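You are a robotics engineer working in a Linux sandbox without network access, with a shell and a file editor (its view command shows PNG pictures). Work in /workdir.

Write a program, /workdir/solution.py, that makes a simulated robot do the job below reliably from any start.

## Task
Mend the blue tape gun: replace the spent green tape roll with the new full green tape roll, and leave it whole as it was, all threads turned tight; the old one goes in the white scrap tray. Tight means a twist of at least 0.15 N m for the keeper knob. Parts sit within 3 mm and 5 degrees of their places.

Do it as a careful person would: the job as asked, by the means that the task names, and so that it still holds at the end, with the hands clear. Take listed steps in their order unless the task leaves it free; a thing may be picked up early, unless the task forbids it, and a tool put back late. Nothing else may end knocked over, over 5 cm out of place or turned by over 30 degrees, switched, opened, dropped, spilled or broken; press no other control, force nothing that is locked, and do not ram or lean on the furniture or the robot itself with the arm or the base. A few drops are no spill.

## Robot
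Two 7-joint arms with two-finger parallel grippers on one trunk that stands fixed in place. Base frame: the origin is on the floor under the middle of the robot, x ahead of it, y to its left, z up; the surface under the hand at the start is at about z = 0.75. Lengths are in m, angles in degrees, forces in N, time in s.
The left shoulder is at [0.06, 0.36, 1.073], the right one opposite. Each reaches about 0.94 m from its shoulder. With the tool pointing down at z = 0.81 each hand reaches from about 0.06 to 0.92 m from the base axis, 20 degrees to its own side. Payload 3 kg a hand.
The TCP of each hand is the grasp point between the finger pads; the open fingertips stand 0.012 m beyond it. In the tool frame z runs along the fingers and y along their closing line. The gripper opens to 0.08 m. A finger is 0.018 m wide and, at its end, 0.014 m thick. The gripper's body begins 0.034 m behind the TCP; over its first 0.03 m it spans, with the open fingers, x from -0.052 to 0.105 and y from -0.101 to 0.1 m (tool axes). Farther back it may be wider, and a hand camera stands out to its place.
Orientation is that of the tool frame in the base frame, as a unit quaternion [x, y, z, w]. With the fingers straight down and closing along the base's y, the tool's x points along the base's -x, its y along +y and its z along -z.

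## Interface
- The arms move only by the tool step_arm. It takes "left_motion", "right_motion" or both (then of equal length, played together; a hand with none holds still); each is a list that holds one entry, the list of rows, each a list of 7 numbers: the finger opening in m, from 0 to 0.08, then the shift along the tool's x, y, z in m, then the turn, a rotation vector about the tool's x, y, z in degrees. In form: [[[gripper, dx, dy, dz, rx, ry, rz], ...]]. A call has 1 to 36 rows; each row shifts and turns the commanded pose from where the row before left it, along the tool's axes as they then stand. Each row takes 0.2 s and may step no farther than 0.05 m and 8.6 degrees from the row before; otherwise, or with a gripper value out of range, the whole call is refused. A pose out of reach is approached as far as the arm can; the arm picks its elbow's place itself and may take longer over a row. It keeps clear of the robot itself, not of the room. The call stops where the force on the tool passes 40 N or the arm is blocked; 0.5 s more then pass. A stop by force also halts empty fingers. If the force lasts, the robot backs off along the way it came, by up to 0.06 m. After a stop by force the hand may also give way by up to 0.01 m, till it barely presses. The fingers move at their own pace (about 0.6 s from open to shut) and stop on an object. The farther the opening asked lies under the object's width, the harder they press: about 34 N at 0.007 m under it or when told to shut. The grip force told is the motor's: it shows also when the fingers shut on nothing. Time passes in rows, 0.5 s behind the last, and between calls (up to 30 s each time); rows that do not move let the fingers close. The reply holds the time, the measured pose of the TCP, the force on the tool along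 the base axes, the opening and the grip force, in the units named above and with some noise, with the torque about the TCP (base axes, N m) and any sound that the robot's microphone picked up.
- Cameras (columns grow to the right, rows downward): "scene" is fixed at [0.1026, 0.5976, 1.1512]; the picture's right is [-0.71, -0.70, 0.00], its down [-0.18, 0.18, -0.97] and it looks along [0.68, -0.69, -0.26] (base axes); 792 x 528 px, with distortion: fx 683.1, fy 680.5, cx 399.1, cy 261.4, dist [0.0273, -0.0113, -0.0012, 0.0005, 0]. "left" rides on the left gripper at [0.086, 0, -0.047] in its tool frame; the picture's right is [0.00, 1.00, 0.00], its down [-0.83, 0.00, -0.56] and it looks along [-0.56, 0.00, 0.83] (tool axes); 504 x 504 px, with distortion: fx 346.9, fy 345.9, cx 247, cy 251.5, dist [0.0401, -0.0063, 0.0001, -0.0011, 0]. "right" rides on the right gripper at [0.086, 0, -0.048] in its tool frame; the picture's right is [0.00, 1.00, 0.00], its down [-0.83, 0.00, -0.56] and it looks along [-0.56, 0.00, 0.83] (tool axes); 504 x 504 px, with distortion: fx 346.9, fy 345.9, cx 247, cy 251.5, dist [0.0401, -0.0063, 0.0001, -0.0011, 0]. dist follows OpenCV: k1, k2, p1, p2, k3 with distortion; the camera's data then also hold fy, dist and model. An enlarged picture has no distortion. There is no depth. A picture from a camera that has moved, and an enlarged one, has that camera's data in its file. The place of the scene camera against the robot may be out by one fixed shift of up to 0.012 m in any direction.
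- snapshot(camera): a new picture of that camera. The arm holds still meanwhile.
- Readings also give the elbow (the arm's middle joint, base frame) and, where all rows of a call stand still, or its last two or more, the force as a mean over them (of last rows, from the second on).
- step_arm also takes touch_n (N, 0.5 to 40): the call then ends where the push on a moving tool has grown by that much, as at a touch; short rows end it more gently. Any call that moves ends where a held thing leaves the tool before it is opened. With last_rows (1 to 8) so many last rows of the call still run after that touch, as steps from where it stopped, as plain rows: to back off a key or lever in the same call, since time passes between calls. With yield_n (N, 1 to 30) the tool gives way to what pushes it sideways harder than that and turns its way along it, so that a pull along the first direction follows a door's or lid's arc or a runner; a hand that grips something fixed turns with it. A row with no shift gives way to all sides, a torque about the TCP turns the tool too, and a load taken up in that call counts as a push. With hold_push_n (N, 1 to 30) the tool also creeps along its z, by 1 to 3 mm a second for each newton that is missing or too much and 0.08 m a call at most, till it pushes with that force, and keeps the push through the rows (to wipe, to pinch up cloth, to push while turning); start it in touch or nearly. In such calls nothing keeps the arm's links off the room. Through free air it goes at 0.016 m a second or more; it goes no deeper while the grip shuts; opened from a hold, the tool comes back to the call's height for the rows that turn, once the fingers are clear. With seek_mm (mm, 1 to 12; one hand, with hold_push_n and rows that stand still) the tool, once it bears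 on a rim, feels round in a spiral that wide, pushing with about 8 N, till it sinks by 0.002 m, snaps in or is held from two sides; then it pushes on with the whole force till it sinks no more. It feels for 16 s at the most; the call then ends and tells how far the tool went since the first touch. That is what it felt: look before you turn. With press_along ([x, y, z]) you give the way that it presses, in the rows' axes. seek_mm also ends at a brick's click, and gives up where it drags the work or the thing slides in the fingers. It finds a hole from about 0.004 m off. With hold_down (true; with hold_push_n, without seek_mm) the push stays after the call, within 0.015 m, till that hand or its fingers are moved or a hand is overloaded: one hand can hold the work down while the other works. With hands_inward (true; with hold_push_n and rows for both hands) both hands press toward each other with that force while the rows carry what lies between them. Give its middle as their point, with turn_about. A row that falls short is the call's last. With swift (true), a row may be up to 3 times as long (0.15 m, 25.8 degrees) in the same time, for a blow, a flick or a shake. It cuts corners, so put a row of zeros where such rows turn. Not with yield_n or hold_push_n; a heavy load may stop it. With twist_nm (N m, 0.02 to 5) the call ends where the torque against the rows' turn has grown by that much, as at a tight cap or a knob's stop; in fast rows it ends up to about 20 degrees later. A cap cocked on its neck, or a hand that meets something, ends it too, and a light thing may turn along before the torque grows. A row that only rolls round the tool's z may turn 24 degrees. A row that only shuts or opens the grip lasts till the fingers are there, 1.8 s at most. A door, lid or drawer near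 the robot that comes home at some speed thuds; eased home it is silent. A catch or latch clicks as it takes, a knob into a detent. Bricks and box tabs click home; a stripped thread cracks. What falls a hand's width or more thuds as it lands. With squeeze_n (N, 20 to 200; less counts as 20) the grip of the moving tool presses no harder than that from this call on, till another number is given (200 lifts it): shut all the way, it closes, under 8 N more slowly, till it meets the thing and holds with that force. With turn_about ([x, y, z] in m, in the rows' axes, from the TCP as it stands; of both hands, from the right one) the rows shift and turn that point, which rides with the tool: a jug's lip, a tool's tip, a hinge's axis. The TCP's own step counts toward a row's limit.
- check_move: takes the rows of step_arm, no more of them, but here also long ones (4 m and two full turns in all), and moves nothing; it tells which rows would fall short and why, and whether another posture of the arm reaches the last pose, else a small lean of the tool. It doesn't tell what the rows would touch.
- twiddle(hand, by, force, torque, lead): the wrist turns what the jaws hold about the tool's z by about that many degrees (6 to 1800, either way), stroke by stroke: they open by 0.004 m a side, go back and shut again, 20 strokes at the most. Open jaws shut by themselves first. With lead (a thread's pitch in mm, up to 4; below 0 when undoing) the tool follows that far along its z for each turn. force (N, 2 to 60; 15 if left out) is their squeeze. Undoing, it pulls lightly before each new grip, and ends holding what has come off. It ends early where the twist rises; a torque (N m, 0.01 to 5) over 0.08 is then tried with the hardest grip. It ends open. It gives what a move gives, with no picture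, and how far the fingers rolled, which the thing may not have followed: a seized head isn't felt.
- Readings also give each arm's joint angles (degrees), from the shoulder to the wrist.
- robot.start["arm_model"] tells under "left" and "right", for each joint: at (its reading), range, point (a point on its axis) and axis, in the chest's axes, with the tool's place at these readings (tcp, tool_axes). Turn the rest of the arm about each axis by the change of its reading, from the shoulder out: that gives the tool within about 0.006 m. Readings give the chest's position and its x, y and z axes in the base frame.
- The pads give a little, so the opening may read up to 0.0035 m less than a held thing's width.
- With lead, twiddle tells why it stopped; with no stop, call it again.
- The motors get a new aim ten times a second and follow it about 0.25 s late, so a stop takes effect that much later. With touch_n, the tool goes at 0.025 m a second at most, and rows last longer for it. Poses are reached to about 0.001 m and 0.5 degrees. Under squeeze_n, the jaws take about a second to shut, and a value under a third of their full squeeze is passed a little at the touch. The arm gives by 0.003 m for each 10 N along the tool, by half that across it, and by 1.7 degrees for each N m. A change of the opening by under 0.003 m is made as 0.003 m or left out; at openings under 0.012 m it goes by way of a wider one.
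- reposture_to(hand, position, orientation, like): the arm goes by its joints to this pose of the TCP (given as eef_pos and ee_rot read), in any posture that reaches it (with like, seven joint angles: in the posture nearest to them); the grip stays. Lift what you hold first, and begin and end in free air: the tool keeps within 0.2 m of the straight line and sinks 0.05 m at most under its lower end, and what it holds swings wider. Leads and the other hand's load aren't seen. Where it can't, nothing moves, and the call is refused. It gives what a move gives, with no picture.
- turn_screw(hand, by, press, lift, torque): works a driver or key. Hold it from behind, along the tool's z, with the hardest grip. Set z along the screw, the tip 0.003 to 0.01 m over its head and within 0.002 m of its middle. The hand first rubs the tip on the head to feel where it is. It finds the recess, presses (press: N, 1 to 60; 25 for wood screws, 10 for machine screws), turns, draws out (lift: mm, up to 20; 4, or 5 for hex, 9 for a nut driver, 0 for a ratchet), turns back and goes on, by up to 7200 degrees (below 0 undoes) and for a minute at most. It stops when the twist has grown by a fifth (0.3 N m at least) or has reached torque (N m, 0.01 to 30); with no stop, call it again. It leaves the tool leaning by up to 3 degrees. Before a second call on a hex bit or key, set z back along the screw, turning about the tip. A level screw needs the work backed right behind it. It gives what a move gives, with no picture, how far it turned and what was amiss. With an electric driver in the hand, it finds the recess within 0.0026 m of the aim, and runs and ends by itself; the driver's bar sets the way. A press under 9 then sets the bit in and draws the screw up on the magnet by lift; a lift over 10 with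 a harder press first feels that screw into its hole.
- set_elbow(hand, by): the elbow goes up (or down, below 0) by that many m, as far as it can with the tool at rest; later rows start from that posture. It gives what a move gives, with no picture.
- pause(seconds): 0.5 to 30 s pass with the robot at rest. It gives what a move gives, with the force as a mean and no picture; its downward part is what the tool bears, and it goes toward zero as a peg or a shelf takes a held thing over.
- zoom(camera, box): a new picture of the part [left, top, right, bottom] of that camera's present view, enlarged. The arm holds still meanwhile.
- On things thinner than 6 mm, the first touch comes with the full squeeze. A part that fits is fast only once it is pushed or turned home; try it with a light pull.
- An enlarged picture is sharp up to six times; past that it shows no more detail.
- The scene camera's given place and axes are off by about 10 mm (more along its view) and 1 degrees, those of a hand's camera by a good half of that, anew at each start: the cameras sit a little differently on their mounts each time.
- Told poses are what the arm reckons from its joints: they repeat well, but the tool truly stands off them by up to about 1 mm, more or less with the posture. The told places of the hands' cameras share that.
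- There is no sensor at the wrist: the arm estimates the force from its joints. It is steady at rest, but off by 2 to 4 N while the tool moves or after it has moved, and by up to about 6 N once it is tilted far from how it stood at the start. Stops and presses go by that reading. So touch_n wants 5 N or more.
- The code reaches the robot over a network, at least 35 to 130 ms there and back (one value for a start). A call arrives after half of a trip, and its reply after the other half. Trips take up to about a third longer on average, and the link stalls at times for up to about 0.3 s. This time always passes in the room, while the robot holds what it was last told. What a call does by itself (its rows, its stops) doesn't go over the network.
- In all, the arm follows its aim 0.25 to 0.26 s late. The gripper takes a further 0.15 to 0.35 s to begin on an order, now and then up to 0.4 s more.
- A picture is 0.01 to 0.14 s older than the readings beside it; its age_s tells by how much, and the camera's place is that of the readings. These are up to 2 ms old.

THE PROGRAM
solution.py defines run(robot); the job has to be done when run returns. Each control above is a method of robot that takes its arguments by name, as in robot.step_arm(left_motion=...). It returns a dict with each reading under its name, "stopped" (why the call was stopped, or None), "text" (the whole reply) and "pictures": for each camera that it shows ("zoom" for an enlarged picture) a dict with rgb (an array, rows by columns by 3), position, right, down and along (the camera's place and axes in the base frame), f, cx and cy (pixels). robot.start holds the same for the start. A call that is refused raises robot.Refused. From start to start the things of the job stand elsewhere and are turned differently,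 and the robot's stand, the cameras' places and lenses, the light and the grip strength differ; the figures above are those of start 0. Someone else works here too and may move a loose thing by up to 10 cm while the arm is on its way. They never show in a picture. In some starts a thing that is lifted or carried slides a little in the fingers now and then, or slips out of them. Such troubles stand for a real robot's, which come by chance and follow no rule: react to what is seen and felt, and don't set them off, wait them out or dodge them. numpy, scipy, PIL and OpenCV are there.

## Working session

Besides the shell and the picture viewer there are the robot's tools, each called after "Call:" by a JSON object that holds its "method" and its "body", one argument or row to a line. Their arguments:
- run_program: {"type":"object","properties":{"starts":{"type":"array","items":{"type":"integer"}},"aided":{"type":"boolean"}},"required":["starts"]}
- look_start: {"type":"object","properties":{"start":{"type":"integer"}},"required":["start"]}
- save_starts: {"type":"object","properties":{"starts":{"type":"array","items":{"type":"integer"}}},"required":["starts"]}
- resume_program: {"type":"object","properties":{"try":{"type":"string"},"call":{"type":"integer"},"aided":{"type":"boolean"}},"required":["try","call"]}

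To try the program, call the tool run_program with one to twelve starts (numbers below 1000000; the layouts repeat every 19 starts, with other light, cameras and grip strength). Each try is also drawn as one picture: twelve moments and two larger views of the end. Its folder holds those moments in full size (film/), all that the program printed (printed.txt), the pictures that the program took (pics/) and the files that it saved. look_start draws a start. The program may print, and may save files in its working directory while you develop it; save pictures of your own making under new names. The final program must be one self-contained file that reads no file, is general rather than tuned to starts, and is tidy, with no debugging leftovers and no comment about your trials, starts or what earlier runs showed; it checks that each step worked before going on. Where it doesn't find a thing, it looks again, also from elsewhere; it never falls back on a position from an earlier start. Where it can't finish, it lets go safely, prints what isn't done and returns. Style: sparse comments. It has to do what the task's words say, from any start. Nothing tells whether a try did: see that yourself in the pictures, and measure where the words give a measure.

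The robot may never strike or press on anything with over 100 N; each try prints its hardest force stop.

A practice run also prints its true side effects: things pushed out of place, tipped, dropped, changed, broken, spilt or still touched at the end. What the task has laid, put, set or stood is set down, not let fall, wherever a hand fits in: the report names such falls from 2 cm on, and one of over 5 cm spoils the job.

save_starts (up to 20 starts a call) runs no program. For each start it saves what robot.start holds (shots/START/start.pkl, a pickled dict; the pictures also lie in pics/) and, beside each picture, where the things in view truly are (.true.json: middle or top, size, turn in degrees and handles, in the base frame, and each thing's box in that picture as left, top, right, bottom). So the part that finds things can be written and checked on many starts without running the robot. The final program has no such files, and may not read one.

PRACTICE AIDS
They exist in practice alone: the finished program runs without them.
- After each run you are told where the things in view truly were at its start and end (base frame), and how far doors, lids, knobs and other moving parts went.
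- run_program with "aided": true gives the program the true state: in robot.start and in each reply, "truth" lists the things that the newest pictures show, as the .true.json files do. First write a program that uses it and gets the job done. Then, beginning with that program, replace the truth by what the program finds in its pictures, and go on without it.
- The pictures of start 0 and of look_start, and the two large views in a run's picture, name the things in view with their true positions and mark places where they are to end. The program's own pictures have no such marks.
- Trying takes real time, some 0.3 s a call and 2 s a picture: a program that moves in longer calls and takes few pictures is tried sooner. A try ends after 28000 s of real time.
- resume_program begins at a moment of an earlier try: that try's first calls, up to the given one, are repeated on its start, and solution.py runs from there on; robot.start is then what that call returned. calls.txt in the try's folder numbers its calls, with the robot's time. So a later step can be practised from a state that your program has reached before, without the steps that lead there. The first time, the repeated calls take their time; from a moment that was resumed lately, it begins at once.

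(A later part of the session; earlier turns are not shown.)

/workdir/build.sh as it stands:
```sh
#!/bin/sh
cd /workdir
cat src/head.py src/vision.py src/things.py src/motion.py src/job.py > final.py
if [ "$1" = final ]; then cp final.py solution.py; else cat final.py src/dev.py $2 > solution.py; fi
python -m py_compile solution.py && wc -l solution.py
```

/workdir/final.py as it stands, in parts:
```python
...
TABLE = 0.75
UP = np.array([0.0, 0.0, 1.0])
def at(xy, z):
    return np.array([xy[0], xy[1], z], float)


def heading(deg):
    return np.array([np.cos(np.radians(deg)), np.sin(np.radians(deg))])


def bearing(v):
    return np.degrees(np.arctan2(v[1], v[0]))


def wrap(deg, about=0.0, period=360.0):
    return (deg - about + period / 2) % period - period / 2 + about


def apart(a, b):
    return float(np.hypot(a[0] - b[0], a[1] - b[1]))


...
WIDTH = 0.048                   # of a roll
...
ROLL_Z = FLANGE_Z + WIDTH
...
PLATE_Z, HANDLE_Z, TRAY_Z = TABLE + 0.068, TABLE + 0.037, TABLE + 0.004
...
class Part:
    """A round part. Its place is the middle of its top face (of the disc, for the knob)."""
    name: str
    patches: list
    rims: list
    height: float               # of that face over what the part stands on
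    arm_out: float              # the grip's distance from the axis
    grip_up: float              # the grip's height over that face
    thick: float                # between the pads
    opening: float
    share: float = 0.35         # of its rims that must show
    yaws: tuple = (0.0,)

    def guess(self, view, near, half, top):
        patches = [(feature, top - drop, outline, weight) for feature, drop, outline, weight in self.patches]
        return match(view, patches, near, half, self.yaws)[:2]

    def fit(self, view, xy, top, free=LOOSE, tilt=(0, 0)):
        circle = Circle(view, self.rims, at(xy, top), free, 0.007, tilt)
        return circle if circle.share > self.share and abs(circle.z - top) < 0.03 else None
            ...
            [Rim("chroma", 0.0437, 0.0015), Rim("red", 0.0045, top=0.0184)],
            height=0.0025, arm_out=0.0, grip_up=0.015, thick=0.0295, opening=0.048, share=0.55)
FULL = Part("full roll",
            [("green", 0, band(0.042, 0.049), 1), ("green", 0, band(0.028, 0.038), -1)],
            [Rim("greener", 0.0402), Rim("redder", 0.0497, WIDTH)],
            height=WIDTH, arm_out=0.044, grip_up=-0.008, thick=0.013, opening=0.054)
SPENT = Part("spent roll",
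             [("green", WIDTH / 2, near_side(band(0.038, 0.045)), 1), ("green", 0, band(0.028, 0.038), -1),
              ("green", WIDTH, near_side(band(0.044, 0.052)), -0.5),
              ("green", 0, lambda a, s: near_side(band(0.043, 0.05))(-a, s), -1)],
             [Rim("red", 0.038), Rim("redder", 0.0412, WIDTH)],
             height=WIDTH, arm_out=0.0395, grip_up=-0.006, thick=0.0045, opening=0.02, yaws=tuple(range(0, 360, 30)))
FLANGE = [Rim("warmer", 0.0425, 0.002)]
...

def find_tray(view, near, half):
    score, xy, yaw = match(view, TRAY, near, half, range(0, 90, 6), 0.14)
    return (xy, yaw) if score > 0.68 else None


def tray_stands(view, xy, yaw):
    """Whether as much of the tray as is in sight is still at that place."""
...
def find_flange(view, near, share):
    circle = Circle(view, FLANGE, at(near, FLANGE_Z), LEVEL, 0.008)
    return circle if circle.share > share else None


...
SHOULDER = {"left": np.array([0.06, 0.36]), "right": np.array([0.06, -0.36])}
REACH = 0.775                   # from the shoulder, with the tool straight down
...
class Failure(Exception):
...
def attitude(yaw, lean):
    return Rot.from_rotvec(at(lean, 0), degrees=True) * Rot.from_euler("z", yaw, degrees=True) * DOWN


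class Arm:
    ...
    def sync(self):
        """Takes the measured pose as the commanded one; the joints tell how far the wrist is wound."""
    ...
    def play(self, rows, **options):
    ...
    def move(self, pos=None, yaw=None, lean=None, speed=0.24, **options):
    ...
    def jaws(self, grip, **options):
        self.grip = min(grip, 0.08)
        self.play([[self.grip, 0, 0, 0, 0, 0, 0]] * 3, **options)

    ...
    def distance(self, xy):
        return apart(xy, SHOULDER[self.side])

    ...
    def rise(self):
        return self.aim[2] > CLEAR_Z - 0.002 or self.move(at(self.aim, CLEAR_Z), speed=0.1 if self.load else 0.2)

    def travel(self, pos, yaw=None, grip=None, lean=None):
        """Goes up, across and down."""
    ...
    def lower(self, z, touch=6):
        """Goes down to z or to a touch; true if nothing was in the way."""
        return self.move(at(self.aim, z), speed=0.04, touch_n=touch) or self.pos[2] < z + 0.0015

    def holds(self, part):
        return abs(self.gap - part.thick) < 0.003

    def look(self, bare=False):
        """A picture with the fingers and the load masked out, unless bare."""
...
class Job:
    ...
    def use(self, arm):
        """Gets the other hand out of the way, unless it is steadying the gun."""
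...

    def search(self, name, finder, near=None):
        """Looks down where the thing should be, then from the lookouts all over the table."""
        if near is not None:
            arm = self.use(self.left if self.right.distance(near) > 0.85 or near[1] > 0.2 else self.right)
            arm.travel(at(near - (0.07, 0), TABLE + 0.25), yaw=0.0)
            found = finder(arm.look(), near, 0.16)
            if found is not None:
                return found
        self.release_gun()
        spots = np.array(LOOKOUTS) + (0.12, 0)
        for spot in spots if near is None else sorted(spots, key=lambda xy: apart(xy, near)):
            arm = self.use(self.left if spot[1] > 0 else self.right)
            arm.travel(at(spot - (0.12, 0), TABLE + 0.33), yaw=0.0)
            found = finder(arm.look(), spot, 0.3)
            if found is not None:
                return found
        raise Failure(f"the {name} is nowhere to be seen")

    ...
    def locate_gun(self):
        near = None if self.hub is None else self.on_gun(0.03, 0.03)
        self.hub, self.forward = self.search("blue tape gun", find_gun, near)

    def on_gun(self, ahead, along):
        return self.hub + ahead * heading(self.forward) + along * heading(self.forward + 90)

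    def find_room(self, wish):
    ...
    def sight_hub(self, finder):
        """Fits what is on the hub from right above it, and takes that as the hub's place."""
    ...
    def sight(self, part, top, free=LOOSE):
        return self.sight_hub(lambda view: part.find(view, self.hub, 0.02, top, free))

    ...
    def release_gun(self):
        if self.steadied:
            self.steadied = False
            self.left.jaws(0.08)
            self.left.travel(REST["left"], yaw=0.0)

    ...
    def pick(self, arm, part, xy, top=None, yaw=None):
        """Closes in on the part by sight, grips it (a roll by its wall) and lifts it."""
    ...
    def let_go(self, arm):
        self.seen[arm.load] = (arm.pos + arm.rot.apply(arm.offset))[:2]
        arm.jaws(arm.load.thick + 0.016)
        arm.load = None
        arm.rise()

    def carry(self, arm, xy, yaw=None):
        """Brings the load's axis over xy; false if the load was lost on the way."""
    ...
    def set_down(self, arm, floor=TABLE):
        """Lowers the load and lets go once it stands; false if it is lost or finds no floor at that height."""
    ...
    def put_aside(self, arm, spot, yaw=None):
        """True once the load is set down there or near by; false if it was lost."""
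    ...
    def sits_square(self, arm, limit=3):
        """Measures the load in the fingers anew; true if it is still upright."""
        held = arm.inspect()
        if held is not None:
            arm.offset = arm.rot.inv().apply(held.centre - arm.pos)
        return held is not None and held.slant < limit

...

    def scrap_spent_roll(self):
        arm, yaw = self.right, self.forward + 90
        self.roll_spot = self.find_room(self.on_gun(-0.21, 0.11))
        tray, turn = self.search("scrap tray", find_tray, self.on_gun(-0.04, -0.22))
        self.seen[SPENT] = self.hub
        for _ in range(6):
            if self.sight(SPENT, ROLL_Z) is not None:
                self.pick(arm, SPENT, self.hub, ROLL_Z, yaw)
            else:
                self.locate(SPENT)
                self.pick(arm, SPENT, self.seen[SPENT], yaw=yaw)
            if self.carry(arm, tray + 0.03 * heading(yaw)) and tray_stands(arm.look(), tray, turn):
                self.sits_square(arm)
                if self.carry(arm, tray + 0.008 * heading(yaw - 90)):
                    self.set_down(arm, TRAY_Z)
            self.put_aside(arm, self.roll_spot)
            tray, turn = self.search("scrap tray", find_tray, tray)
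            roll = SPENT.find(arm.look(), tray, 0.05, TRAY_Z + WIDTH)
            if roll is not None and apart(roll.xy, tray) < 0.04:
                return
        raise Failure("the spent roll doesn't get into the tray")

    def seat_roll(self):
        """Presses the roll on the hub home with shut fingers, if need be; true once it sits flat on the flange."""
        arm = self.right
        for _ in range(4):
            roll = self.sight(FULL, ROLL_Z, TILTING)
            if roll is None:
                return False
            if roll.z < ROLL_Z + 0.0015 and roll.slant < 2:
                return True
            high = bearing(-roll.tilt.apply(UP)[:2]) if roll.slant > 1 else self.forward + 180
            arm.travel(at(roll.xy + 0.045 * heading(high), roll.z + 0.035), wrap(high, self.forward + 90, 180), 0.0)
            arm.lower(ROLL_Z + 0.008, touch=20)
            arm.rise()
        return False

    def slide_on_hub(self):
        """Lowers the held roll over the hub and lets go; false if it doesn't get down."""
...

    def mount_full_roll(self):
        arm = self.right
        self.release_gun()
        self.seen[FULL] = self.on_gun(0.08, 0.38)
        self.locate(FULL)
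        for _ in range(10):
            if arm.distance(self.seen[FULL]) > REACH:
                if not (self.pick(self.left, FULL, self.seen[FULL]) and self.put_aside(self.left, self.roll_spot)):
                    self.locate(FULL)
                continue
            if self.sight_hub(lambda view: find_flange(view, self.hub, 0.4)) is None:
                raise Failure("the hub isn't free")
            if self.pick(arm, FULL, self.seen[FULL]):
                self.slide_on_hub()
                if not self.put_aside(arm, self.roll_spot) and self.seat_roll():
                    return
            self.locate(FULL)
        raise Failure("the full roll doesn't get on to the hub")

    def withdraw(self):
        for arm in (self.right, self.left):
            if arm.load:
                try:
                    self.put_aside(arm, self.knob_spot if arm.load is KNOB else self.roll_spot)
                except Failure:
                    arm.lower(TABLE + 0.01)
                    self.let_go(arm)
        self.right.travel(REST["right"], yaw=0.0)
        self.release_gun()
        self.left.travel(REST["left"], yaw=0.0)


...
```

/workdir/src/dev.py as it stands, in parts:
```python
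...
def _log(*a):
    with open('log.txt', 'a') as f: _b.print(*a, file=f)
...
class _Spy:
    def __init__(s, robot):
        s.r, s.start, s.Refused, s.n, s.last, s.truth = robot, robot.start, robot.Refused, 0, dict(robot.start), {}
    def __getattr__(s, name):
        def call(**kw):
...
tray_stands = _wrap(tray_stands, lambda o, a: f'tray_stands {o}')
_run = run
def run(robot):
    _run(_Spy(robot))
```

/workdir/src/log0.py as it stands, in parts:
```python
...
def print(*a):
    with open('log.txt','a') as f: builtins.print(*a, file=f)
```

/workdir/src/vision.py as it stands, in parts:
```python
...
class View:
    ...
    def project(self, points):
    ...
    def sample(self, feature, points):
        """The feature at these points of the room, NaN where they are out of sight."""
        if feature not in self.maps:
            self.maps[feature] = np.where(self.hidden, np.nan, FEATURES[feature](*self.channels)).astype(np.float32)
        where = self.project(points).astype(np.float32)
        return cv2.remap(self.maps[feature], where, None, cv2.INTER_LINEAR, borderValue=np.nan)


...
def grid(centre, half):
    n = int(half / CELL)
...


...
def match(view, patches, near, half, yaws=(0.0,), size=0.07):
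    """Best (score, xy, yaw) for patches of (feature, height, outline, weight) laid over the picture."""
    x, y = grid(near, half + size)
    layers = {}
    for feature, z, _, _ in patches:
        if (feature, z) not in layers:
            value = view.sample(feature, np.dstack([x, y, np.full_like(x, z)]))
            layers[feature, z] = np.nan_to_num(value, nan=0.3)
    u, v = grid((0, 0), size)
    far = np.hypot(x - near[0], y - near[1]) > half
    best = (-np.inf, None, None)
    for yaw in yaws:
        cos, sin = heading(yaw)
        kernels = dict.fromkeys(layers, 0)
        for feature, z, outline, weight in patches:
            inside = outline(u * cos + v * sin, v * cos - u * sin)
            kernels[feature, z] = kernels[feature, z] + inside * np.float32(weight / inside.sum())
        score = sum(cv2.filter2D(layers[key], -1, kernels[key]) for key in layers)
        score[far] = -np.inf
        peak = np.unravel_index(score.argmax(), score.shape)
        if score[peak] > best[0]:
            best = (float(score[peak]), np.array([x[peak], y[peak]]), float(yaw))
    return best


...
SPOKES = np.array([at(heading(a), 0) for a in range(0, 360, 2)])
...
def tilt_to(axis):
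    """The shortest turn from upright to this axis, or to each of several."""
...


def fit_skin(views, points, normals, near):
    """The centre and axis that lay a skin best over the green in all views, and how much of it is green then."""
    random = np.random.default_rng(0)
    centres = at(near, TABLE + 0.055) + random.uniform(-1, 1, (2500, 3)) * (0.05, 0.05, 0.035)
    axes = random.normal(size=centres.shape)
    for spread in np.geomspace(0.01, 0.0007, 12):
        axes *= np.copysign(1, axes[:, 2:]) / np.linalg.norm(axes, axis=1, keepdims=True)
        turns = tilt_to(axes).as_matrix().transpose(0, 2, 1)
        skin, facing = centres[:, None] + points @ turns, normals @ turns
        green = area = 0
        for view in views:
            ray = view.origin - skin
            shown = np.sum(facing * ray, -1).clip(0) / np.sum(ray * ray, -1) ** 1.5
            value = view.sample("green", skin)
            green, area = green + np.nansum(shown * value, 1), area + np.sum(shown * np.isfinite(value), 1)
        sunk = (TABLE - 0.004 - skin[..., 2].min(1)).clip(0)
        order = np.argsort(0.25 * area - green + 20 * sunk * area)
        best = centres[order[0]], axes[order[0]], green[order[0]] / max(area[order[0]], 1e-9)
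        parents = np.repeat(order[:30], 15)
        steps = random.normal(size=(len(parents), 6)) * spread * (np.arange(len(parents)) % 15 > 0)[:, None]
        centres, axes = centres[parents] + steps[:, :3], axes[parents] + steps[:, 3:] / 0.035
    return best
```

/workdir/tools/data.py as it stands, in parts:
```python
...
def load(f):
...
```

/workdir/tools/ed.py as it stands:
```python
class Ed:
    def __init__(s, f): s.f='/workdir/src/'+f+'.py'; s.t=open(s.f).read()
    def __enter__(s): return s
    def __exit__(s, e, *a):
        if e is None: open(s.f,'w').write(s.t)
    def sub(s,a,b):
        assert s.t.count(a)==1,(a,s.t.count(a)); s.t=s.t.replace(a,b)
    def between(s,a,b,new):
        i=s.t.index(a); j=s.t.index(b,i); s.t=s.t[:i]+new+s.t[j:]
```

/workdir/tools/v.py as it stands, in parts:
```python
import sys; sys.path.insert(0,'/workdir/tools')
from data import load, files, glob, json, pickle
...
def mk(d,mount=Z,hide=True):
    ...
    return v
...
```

View /workdir/view/a.png

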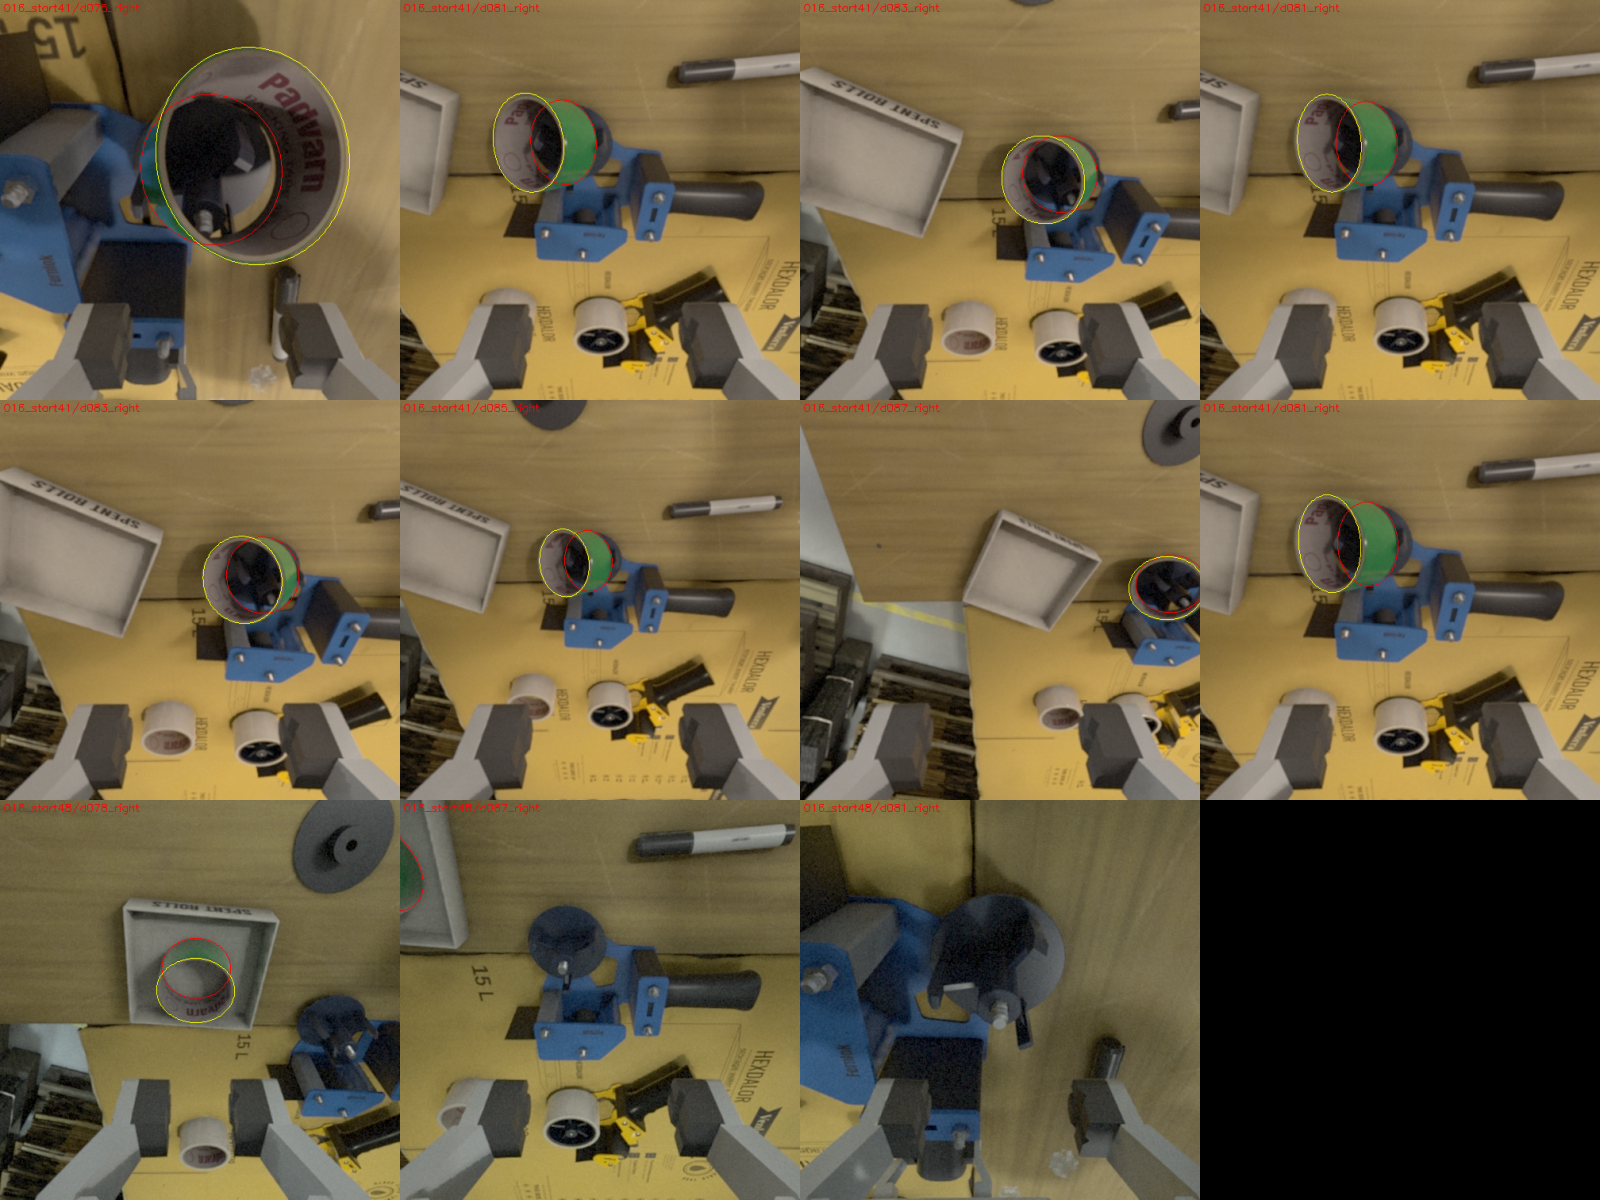

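```bash
cd /workdir && cat > /tmp/e2.py <<'E'
import sys; sys.path.insert(0,'/workdir/tools')
from ed import Ed
with Ed('vision') as e:
    e.between('def fit_skin(', '    return best\n', '''class Pose:
    """The centre and axis that lay a roll of this radius best over the green in all the views."""

    def __init__(self, views, radius, width, near):
        out, face = SPOKES[::6], (radius + 0.04) / 2
        points = np.concatenate([radius * out + z * width / 12 * UP for z in range(-5, 6, 2)]
                                + [face * out + end * width / 2 * UP for end in (-1, 1)])
        normals = np.concatenate([out * radius * width / 6] * 6
                                 + [0 * out + end * face * (radius - 0.04) * UP for end in (-1, 1)])
        random = np.random.default_rng(0)
        centres = at(near, TABLE + 0.055) + random.uniform(-1, 1, (2500, 3)) * (0.05, 0.05, 0.035)
        axes = random.normal(size=centres.shape)
        for spread in np.geomspace(0.01, 0.0007, 12):
            axes *= np.copysign(1, axes[:, 2:]) / np.linalg.norm(axes, axis=1, keepdims=True)
            turns = tilt_to(axes).inv().as_matrix()
            skin, facing = centres[:, None] + points @ turns, normals @ turns
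            green = area = 0
            for view in views:
                ray = view.origin - skin
                shown = np.sum(facing * ray, -1).clip(0) / np.sum(ray * ray, -1) ** 1.5
                value = view.sample("green", skin)
                green, area = green + np.nansum(shown * value, 1), area + np.sum(shown * np.isfinite(value), 1)
            sunk = (TABLE - 0.004 - skin[..., 2].min(1)).clip(0)
            scores = green - (0.25 + 20 * sunk) * area
            parents = np.repeat(np.argsort(-scores)[:30], 15)
            best = parents[0]
            self.centre, self.axis, self.score = centres[best], axes[best], scores[best]
            self.share = green[best] / max(area[best], 1e-9)
            steps = random.normal(size=(len(parents), 6)) * spread
            steps[::15] = 0
            centres, axes = centres[parents] + steps[:, :3], axes[parents] + steps[:, 3:] / 0.035
        self.xy, self.slant = self.centre[:2], np.degrees(np.arccos(min(self.axis[2], 1)))
@@''')
    e.sub('@@    return best\n','')
with Ed('things') as e:
    e.sub('''    opening: float
    share''','''    opening: float
    radius: float
    share''')
    e.sub('opening=0.048, share','opening=0.048, radius=0.0437, share')
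    e.sub('opening=0.054)','opening=0.054, radius=0.0503)')
    e.sub('opening=0.02, yaws=tuple(range(0, 360, 30)))','opening=0.02, radius=0.0413,\n             yaws=tuple(range(0, 360, 30)))')
    e.sub('''def find_tray(''','''def find_roll(roll, view, near, half):
    """The rough place of this green roll, however it lies, or None."""
    x, y = grid(near, half + 0.04)
    green = cv2.blur(np.nan_to_num(view.sample("green", np.dstack([x, y, np.full_like(x, TABLE + 0.03)]))), (41, 41))
    for _ in range(3):
        peak = np.unravel_index(green.argmax(), green.shape)
        if green[peak] < 0.03:
            break
        poses = {kind: Pose([view], kind.radius, WIDTH, (x[peak], y[peak])) for kind in (FULL, SPENT)}
        if poses[roll].share > 0.45 and roll is max(poses, key=lambda kind: poses[kind].score):
            return poses[roll].xy
        green[np.hypot(x - x[peak], y - y[peak]) < 0.1] = 0
    return None


def find_tray(''')
E
python /tmp/e2.py; cat > tools/ev_roll.py <<'E'
exec(open('/workdir/tools/v.py').read())
import time
fs=sorted(glob.glob('/workdir/runs/0[01][0689]_start*/d*.png')); n=0
for f in fs:
    d=load(f)
    if not isinstance(d['extra'],dict) or 'search' not in d['extra']['where']: continue
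    v=mk(d,np.array(d['extra']['mount']))
    for key,roll in ((O_,SPENT),(N_,FULL)):
        if key not in d['truth']: continue
        t=np.array(d['truth'][key]['centre']); px=v.project(t)
        if not (40<px[0]<464 and 40<px[1]<340): continue
        if key==O_ and t[2]>0.783 and not d['truth'][key]['tilt'] and d['truth'][K_]['centre'][2]>0.8: continue
        ps={k:Pose([v],k.radius,WIDTH,t[:2]+(0.015,-0.01)) for k in (FULL,SPENT)}
        o=FULL if roll is SPENT else SPENT
        xy=find_roll(roll,v,t[:2],0.16)
        print(f.split('runs/')[1],key[:4],t,'err',(ps[roll].centre-t)*1e3,'sl %.0f sh %.2f  ratio %.2f'%(ps[roll].slant,ps[roll].share,ps[o].score/ps[roll].score),None if xy is None else (xy-t[:2])*1e3)
E
python tools/ev_roll.py
```

```text
009_start19/d072_right.png spen [ 0.66 -0.28  0.78] err [ 2.89 -1.1  -3.75] sl 2 sh 0.68  ratio 0.85 [ 0.24 -1.  ]
009_start19/d081_left.png full [0.86 0.31 0.77] err [-6.85  1.6   5.29] sl 2 sh 0.91  ratio 0.76 [-7.35  2.25]
009_start19/d120_right.png full [ 0.7  -0.08  0.79] err [-1.12 -0.67  7.32] sl 5 sh 0.95  ratio 0.60 [-0.19 -0.05]
009_start20/d072_right.png spen [ 0.72 -0.32  0.78] err [-0.41 -0.26  2.8 ] sl 1 sh 0.65  ratio 0.82 [-1.88 -0.47]
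009_start20/d081_left.png full [0.9  0.24 0.77] err [-7.56 -4.39  1.49] sl 3 sh 0.91  ratio 0.77 [-9.65 -3.48]
009_start20/d083_left.png full [0.9  0.24 0.77] err [-10.65  -5.41   5.74] sl 4 sh 0.90  ratio 0.75 [-8.15 -4.9 ]
009_start20/d122_right.png full [ 0.76 -0.15  0.79] err [-1.24  1.25  7.33] sl 4 sh 0.95  ratio 0.58 [-0.31  1.  ]
009_start28/d072_right.png spen [ 0.73 -0.41  0.78] err [-43.74  15.65  54.82] sl 33 sh 0.46  ratio 1.06 None
009_start28/d081_left.png full [0.86 0.19 0.77] err [-11.05   0.06  11.13] sl 3 sh 0.89  ratio 0.55 [-10.55  -0.48]
009_start28/d083_left.png full [0.86 0.19 0.77] err [-17.04  -0.18  14.47] sl 3 sh 0.91  ratio 0.72 [-16.63   0.52]
009_start28/d100_right.png spen [ 0.73 -0.41  0.78] err [-13.74   0.99  14.93] sl 5 sh 0.87  ratio 0.93 [-14.67   1.47]
010_start25/d112_right.png spen [ 0.58 -0.46  0.78] err [-2.24  0.58  8.29] sl 3 sh 0.72  ratio 0.94 [-1.56  0.68]
010_start25/d120_right.png full [0.75 0.17 0.77] err [-2.16 -0.69  7.35] sl 4 sh 0.92  ratio 0.75 [-3.04 -0.86]
010_start25/d166_right.png full [ 0.69 -0.3   0.79] err [ 0.74 -0.19  6.36] sl 3 sh 0.95  ratio 0.57 [ 0.33 -1.27]
010_start28/d075_right.png spen [ 0.73 -0.41  0.78] err [-1.5   0.08  2.33] sl 4 sh 0.78  ratio 1.06 None
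010_start28/d084_left.png full [0.86 0.19 0.77] err [-10.33   1.42   9.88] sl 4 sh 0.91  ratio 0.57 [-11.35   1.84]
010_start28/d124_right.png full [ 0.76 -0.19  0.79] err [-1.53 -0.61  7.5 ] sl 6 sh 0.96  ratio 0.58 [-0.91  0.17]
010_start40/d077_right.png spen [ 0.56 -0.3   0.78] err [-1.42  1.21  3.06] sl 3 sh 0.78  ratio 0.90 [-0.66  1.52]
010_start40/d086_left.png full [0.68 0.27 0.77] err [-8.63 -0.75  7.5 ] sl 6 sh 0.93  ratio 0.65 [-8.32  0.25]
010_start40/d121_right.png full [0.39 0.01 0.77] err [-3.78  1.95  9.35] sl 5 sh 0.97  ratio 0.64 [-3.35  1.1 ]
010_start40/d146_right.png full [ 0.6  -0.1   0.79] err [-2.29  0.96  7.94] sl 5 sh 0.97  ratio 0.59 [-2.01  0.77]
010_start41/d080_right.png spen [ 0.82 -0.55  0.02] err [ 85.89 -42.99 836.98] sl 41 sh 0.00  ratio nan None
010_start41/d082_right.png spen [ 0.82 -0.55  0.02] err [ 55.06  19.9  821.54] sl 83 sh 0.00  ratio nan None
010_start41/d089_right.png spen [ 0.82 -0.55  0.02] err [ 28.7  -33.02 748.87] sl 22 sh 0.00  ratio nan None
010_start41/d091_right.png spen [ 0.82 -0.55  0.02] err [ 64.2  -82.69 835.31] sl 70 sh 0.00  ratio nan None
010_start41/d093_right.png spen [ 0.82 -0.55  0.02] err [ 51.96  -9.91 822.19] sl 34 sh 0.00  ratio nan None
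010_start41/d095_right.png spen [ 0.82 -0.55  0.02] err [  3.24 -39.43 820.15] sl 58 sh 0.00  ratio nan None
010_start41/d097_right.png spen [ 0.82 -0.55  0.02] err [-30.07 -26.1  762.71] sl 55 sh 0.00  ratio nan None
010_start41/d099_right.png spen [ 0.82 -0.55  0.02] err [  8.15 -45.84 820.88] sl 63 sh 0.00  ratio nan None
010_start41/d104_left.png full [0.75 0.28 0.77] err [-6.27  0.25  7.12] sl 3 sh 0.93  ratio 0.76 [-6.91  0.77]
010_start41/d106_left.png full [0.75 0.28 0.77] err [-0.53  0.03  3.88] sl 3 sh 0.94  ratio 0.51 [-0.86 -0.66]
010_start41/d108_left.png full [0.75 0.28 0.77] err [-5.82  2.61  2.53] sl 4 sh 0.94  ratio 0.90 [-8.03  3.1 ]
016_start41/d081_right.png spen [ 0.62 -0.17  0.8 ] err [ 2.89  1.95 -5.86] sl 44 sh 0.89  ratio 0.92 [2.27 1.7 ]
016_start41/d083_right.png spen [ 0.62 -0.17  0.8 ] err [ 0.59  1.37 -1.88] sl 39 sh 0.75  ratio 0.89 [2.03 2.43]
016_start41/d085_right.png spen [ 0.62 -0.17  0.8 ] err [ 2.22  2.26 -5.35] sl 44 sh 0.85  ratio 0.90 [2.04 2.32]
016_start41/d087_right.png spen [ 0.62 -0.17  0.8 ] err [-17.66  40.59  50.49] sl 49 sh 0.81  ratio 1.06 None
016_start41/d096_left.png full [0.75 0.28 0.77] err [-5.97  0.05  6.37] sl 4 sh 0.93  ratio 0.76 [-6.35 -0.06]
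016_start41/d098_left.png full [0.75 0.28 0.77] err [ 0.21 -1.4   2.12] sl 3 sh 0.94  ratio 0.50 [-0.66 -0.93]
016_start41/d100_left.png full [0.75 0.28 0.77] err [-6.6   2.96  3.42] sl 5 sh 0.92  ratio 0.89 [-6.71  2.97]
016_start42/d077_right.png spen [ 0.59 -0.27  0.78] err [-1.64  0.36  5.22] sl 4 sh 0.77  ratio 0.91 [-1.24 -0.04]
016_start42/d084_left.png full [0.78 0.3  0.77] err [-11.7   -1.58   6.45] sl 4 sh 0.93  ratio 0.74 [-11.86  -2.34]
016_start42/d130_right.png full [ 0.65 -0.02  0.79] err [-1.03 -0.81  7.47] sl 5 sh 0.96  ratio 0.61 [-2.1  -0.06]
016_start43/d077_right.png spen [ 0.54 -0.25  0.78] err [0.14 0.6  0.95] sl 3 sh 0.77  ratio 0.90 [-1.43  0.55]
016_start43/d084_left.png full [0.71 0.38 0.77] err [-2.79  2.62  1.17] sl 3 sh 0.93  ratio 0.67 [-3.82  3.31]
016_start43/d124_right.png full [ 0.61 -0.03  0.79] err [-1.46  1.93  8.69] sl 4 sh 0.96  ratio 0.60 [-1.14  1.21]
016_start45/d077_right.png spen [ 0.57 -0.39  0.78] err [-2.95 -0.46  9.3 ] sl 3 sh 0.72  ratio 0.93 [-0.12 -0.87]
016_start45/d083_right.png full [0.76 0.25 0.77] err [-2.26 -0.45  4.51] sl 3 sh 0.94  ratio 0.77 [-2.09 -0.31]
016_start45/d124_right.png full [ 0.61 -0.2   0.79] err [-1.23 -0.58  7.24] sl 4 sh 0.96  ratio 0.59 [-2.26 -0.13]
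016_start46/d079_right.png spen [ 0.59 -0.31  0.78] err [ 0.9  -1.44  0.47] sl 3 sh 0.74  ratio 0.93 [ 0.17 -1.2 ]
016_start46/d086_left.png full [0.73 0.27 0.77] err [ 1.52 -1.94 16.21] sl 4 sh 0.90  ratio 0.63 [ 3.43 -0.54]
016_start46/d126_right.png full [ 0.66 -0.11  0.79] err [-0.54 -1.45  6.49] sl 4 sh 0.96  ratio 0.57 [-1.95 -2.19]
016_start48/d077_right.png spen [ 0.59 -0.29  0.78] err [ 0.97 -0.74  2.21] sl 2 sh 0.76  ratio 0.90 [-0.69 -1.13]
016_start48/d089_right.png spen [ 0.59 -0.29  0.78] err [ 0.91 -0.86  2.  ] sl 3 sh 0.73  ratio 0.92 [-1.15  0.01]
016_start48/d107_right.png spen [ 0.59 -0.29  0.78] err [-0.98 -0.64  5.22] sl 4 sh 0.72  ratio 0.88 [-0.09 -0.85]
016_start48/d116_right.png spen [ 0.59 -0.29  0.78] err [ 0.31 -0.59  3.66] sl 3 sh 0.72  ratio 0.88 [ 0.71 -0.3 ]
016_start48/d134_right.png spen [ 0.59 -0.29  0.78] err [ 0.54 -0.18  2.46] sl 3 sh 0.74  ratio 0.87 [0.33 0.16]
016_start48/d143_right.png spen [ 0.59 -0.29  0.78] err [ 0.9  -0.33  2.5 ] sl 3 sh 0.72  ratio 0.93 [0.03 0.11]
016_start48/d161_right.png spen [ 0.59 -0.29  0.78] err [-1.76 -0.38  8.31] sl 3 sh 0.71  ratio 0.87 [ 0.23 -0.37]
016_start48/d165_left.png full [0.8  0.3  0.77] err [-3.02 -4.36  9.  ] sl 3 sh 0.93  ratio 0.74 [-3.35 -4.8 ]
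016_start48/d205_right.png full [ 0.67 -0.11  0.79] err [-0.9  -0.66  9.41] sl 4 sh 0.95  ratio 0.57 [-0.14 -0.53]/workdir/tools/ev_roll.py:16: RuntimeWarning: invalid value encountered in scalar divide
  print(f.split('runs/')[1],key[:4],t,'err',(ps[roll].centre-t)*1e3,'sl %.0f sh %.2f  ratio %.2f'%(ps[roll].slant,ps[roll].share,ps[o].score/ps[roll].score),None if xy is None else (xy-t[:2])*1e3)
```

```bash
cd /workdir && cat > /tmp/e3.py <<'E'
import sys; sys.path.insert(0,'/workdir/tools')
from ed import Ed
with Ed('things') as e:
    e.between('def find_roll(','def find_tray(','''def find_roll(view, near, half, roll, other):
    """The rough place of a green roll, however it lies, apart from the one at other; or None."""
    x, y = grid(near, half + 0.04)
    green = np.nan_to_num(view.sample("green", np.dstack([x, y, np.full_like(x, TABLE + 0.03)])))
    for _ in range(3):
        green[np.hypot(x - other[0], y - other[1]) < 0.065] = 0
        amount = cv2.blur(green, (41, 41), borderType=cv2.BORDER_CONSTANT)
        peak = np.unravel_index(amount.argmax(), amount.shape)
        if amount[peak] < 0.03:
            break
        other = x[peak], y[peak]
        pose = Pose([view], roll.radius, WIDTH, other)
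        if pose.share > 0.45:
            return pose.xy
    return None


''')
with Ed('job') as e:
    e.sub('''    def search(self, name''','''    def arm_for(self, xy):
        return self.use(self.right if self.right.distance(xy) < max(REACH, self.left.distance(xy)) else self.left)

    def search(self, name''')
    e.between('    def scrap_spent_roll(self):','    def seat_roll(self):','''    def study(self, roll):
        """Finds a roll and tells how it lies, from three views round it."""
        other, near = SPENT if roll is FULL else FULL, self.seen[roll]
        for _ in range(4):
            xy = self.search(roll.name, lambda *where: find_roll(*where, roll, self.seen[other]), near)
            arm, views = self.arm_for(xy), []
            for turn in (0, -65, 65):
                yaw = bearing(xy - SHOULDER[arm.side]) + turn
                arm.travel(at(xy - 0.06 * heading(yaw), TABLE + 0.2), yaw, 0.08)
                views.append(arm.look())
            pose, rival = (Pose(views, kind.radius, WIDTH, xy) for kind in (roll, other))
            if rival.score > 1.03 * pose.score and rival.share > 0.45:
                self.seen[other] = rival.xy
            elif pose.share > 0.45:
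                self.seen[roll] = pose.xy
                return pose
            else:
                near = None
        raise Failure(f"the {roll.name} can't be made out")

    def pick_askew(self, arm, roll, pose, attempt):
        """Grips a leaning roll where its wall stands upright, and draws it out along its axis."""
        way = bearing(pose.axis)
        across = at(heading(way + 90), 0)
        side = np.sign(across[:2] @ (pose.xy - self.on_gun(0.06, 0.03))) * (-1) ** attempt
        slant = min(pose.slant, 35 if attempt < 2 else 15)
        yaw, lean = wrap(way, 62 if arm is self.right else -62), slant * across[:2]
        grip = pose.centre + (WIDTH / 2 + roll.grip_up - 0.002) * pose.axis + side * roll.arm_out * across
        above = grip + attitude(yaw, lean).apply([0, 0, -0.05])
        if arm.travel(above, yaw, roll.thick + 0.024, lean):
            arm.move(grip, speed=0.04, touch_n=6)
            arm.jaws(0.0)
            if arm.holds(roll):
                arm.load = roll
                arm.offset = np.array([0, -side * roll.arm_out, roll.grip_up + 0.0006 * (pose.slant - slant)])
                arm.move(arm.aim + 0.05 * pose.axis, speed=0.04, touch_n=12)
            else:
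                arm.jaws(roll.thick + 0.024)
                arm.move(above, speed=0.06)
        arm.rise()

    def topple(self, arm, roll, pose, attempt):
        """Tips a roll that lies on its side on to its face, with a push at its top."""
        way = heading(bearing(pose.axis))
        way *= np.sign(way @ (self.roll_spot - pose.xy)) * (-1) ** attempt
        top = pose.centre[2] + roll.radius
        arm.travel(at(pose.xy - 0.055 * way, top + 0.04), wrap(bearing(way), 0, 180), 0.0)
        if arm.lower(top):
            arm.move(at(pose.xy + 0.03 * way, top), speed=0.04, touch_n=8)
        arm.rise()

    def stand_up(self, roll):
        """Finds a roll and sees to it that it stands on its face where the right hand reaches it."""
        self.release_gun()
        for attempt in range(8):
            pose = self.study(roll)
            arm, top = self.arm_for(pose.xy), pose.centre[2] + WIDTH / 2
            if pose.slant > 62:
                self.topple(arm, roll, pose, attempt)
            elif pose.slant > 10:
                self.pick_askew(arm, roll, pose, attempt)
            elif top > TABLE + WIDTH + 0.011:
                self.pick(arm, roll, pose.xy, top)
            elif self.right.distance(pose.xy) > REACH:
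                self.pick(arm, roll, pose.xy)
            else:
                return
            if self.put_aside(arm, self.roll_spot) and pose.slant < 10:
                return
        raise Failure(f"the {roll.name} can't be stood up")

    def scrap_spent_roll(self):
        arm, yaw = self.right, self.forward + 90
        self.roll_spot = self.find_room(self.on_gun(-0.21, 0.11))
        tray, turn = self.search("scrap tray", find_tray, self.on_gun(-0.04, -0.22))
        self.sight(SPENT, ROLL_Z)
        self.seen.update({SPENT: self.hub, FULL: self.on_gun(0.08, 0.38)})
        self.pick(arm, SPENT, self.hub, ROLL_Z, yaw)
        for _ in range(6):
            if self.carry(arm, tray + 0.03 * heading(yaw)) and tray_stands(arm.look(), tray, turn):
                self.sits_square(arm)
                if self.carry(arm, tray + 0.008 * heading(yaw - 90)):
                    self.set_down(arm, TRAY_Z)
            self.put_aside(arm, self.roll_spot)
            self.stand_up(SPENT)
            tray, turn = self.search("scrap tray", find_tray, tray)
            if apart(self.seen[SPENT], tray) < 0.05:
                return
            self.pick(arm, SPENT, self.seen[SPENT], yaw=yaw)
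        raise Failure("the spent roll doesn't get into the tray")

''')
    e.between('    def mount_full_roll(self):','    def withdraw(self):','''    def mount_full_roll(self):
        arm = self.right
        for _ in range(8):
            self.stand_up(FULL)
            if self.sight_hub(lambda view: find_flange(view, self.hub, 0.4)) is None:
                raise Failure("the hub isn't free")
            if self.pick(arm, FULL, self.seen[FULL]):
                self.slide_on_hub()
                if not self.put_aside(arm, self.roll_spot) and self.seat_roll():
                    return
        raise Failure("the full roll doesn't get on to the hub")

''')
with Ed('dev') as e:
    e.sub("        s.r, s.start, s.Refused, s.n, s.last, s.truth = robot, robot.start, robot.Refused, 0, dict(robot.start), {}\n",
"""        s.r, s.start, s.Refused, s.n, s.last, s.truth = robot, dict(robot.start), robot.Refused, 0, dict(robot.start), {}
        if not all(c in (s.start.get('pictures') or {}) for c in ('left', 'right')):
            if 'right_eef_pos' not in s.start: s.start = dict(robot.pause(seconds=0.5)); s.last = dict(s.start)
            s.start['pictures'] = {c: {'rgb': np.zeros((4, 4, 3))} for c in ('left', 'right')}
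""")
    e.sub("_run = run\n","""_pose_init = Pose.__init__
def _pi(self, views, radius, *a):
    _pose_init(self, views, radius, *a); _log('         pose', len(views), radius, self.centre, 'slant %.0f way %.0f share %.2f score %.3g' % (self.slant, bearing(self.axis), self.share, self.score))
Pose.__init__ = _pi
_run = run
""")
E
python /tmp/e3.py
cat > tools/state.py <<'E'
import sys, json, glob
run=sys.argv[1]; out={}
for f in sorted(glob.glob(f'/workdir/runs/{run}/d*.json')):
    j=json.load(open(f)); out[j['side']]=(j['extra']['mount'],j['extra']['gains'])
print(f'''
def _setup(robot):
    spy = _Spy(robot); job = Job(spy)
    for side, (m, g) in {out!r}.items():
        getattr(job, side).mount, getattr(job, side).gains = np.array(m), np.array(g)
    return spy, job
''')
E
cat > exp/b0.py <<'E'
def _drop(job, arm, xy, way):
    """carry the load through xy along way, opening the jaws there"""
    job.carry(arm, xy - 0.05 * heading(way))
    step = arm.rot.inv().apply(at(0.02 * heading(way), 0))
    arm.play([[0.0 if i < 1 else arm.load.thick + 0.012, *step, 0, 0, 0] for i in range(6)]); arm.sync()
    job.let_go(arm); arm.robot.pause(seconds=1.0)
def run(robot):
    spy, job = _setup(robot); R = job.right
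    job.steadied = True; R.grip = 0.02
    job.release_gun(); job.locate_gun()
    job.roll_spot = job.find_room(job.on_gun(-0.21, 0.11))
    job.seen.update({SPENT: job.hub, FULL: job.on_gun(0.08, 0.38)})
    tray, turn = job.search("scrap tray", find_tray, job.on_gun(-0.04, -0.22))
    job.stand_up(SPENT)
    u = (tray - job.hub) / apart(tray, job.hub)
    for s in (0.045, 0.015, apart(tray, job.hub) - 0.075, 0.06, apart(tray, job.hub) - 0.05):
        _log('=== DROP', s)
        if not job.pick(R, SPENT, job.seen[SPENT], yaw=job.forward + 90): _log('pick failed'); job.stand_up(SPENT); continue
        _drop(job, R, job.hub + s * u, bearing(u))
        job.stand_up(SPENT)
E
python tools/state.py 016_start41 > exp/b.py; cat exp/b0.py >> exp/b.py; ./build.sh dev exp/b.py
```

```text
1160 solution.py
```

Call:
{"method": "resume_program", "body": {
  "try": "016_start41",
  "call": 69,
  "aided": true
}}

```text
start 41: the program crashed; ended at 392 s after 65 calls; force stops 0; side effects: rg old is still touched; picture: runs/018_start41/film.png
truly, at the start (base frame, m): blue tape gun middle [0.686, -0.08, 0.792], turned -91.0 degrees; full green tape roll middle [0.75, 0.281, 0.774], turned -75.0 degrees; keeper knob middle [0.647, -0.146, 0.822], turned -91.0 degrees; spent green tape roll middle [0.647, -0.146, 0.787], turned -91.0 degrees; white scrap tray top [0.622, -0.357, 0.754], turned -115.0 degrees; ball of used tape middle [0.578, 0.135, 0.762], turned 10.0 degrees; ball of used tape middle [0.632, 0.225, 0.762], turned -40.0 degrees; ball of used tape middle [0.552, 0.285, 0.762], turned -90.0 degrees; white scrap tray middle [0.622, -0.357, 0.767], turned -115.0 degrees; marker pen middle [0.565, 0.02, 0.759], turned -86.0 degrees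; empty tape core middle [0.588, 0.39, 0.774], turned -50.0 degrees; tape middle [0.894, -0.263, 0.774], turned to 0.0 degrees (shut 0.0, open 75.0)
truly, at the end (base frame, m): blue tape gun middle [0.678, -0.091, 0.792], turned -93.0 degrees; full green tape roll middle [0.75, 0.281, 0.774], turned -75.0 degrees; keeper knob middle [0.437, -0.192, 0.76], turned -141.0 degrees; spent green tape roll middle [0.5, -0.095, 0.871], turned -102.0 degrees; white scrap tray top [0.622, -0.357, 0.754], turned -115.0 degrees; marker pen middle [0.565, 0.02, 0.759], turned -86.0 degrees; ball of used tape middle [0.578, 0.135, 0.762], turned 10.0 degrees; empty tape core middle [0.588, 0.39, 0.774], turned -50.0 degrees; ball of used tape middle [0.552, 0.285, 0.762], turned -90.0 degrees; white scrap tray middle [0.622, -0.357, 0.767], turned -115.0 degrees; ball of used tape middle [0.632, 0.225, 0.762], turned -40.0 degrees
truly, parts that move: tape turns from 0 (shut) to 75 (open) degrees: 0 at the start, 0 to 0 on the way, 0 at the end; tape turns from 0 (shut) to 75 (open) degrees: 0 at the start, 0 to 0 on the way, 0 at the end; tape turns from 0 (shut) to 75 (open) degrees: 0 at the start, 0 to 0 on the way, 0 at the end; tape turns from 0 (shut) to 75 (open) degrees: 0 at the start, 0 to 0 on the way, 0 at the end; tape turns from 0 (shut) to 75 (open) degrees: 0 at the start, 0 to 0 on the way, 0 at the end; tape turns from 0 (shut) to 75 (open) degrees: 0 at the start, 0 to 0 on the way, 0 at the end; tape gun brake nut turns from 0 (shut) to 180 (open) degrees: 0 at the start, 0 to 0 on the way, 0 at the end; tape turns from 0 (shut) to 75 (open) degrees: 0 at the start, 0 to 0 on the way, 0 at the end
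Traceback (most recent call last):
  File "solution.py", line 1160, in run
    job.stand_up(SPENT)
    ~~~~~~~~~~~~^^^^^^^
  File "solution.py", line 982, in stand_up
    if self.put_aside(arm, self.roll_spot) and pose.slant < 10:
       ~~~~~~~~~~~~~~^^^^^^^^^^^^^^^^^^^^^
  File "solution.py", line 783, in put_aside
    if not self.carry(arm, spot + shift, yaw):
           ~~~~~~~~~~^^^^^^^^^^^^^^^^^^^^^^^^
  File "solution.py", line 762, in carry
    raise Failure(f"the way with the {arm.load.name} is blocked")
<run_path>.Failure: the way with the spent roll is blocked
```

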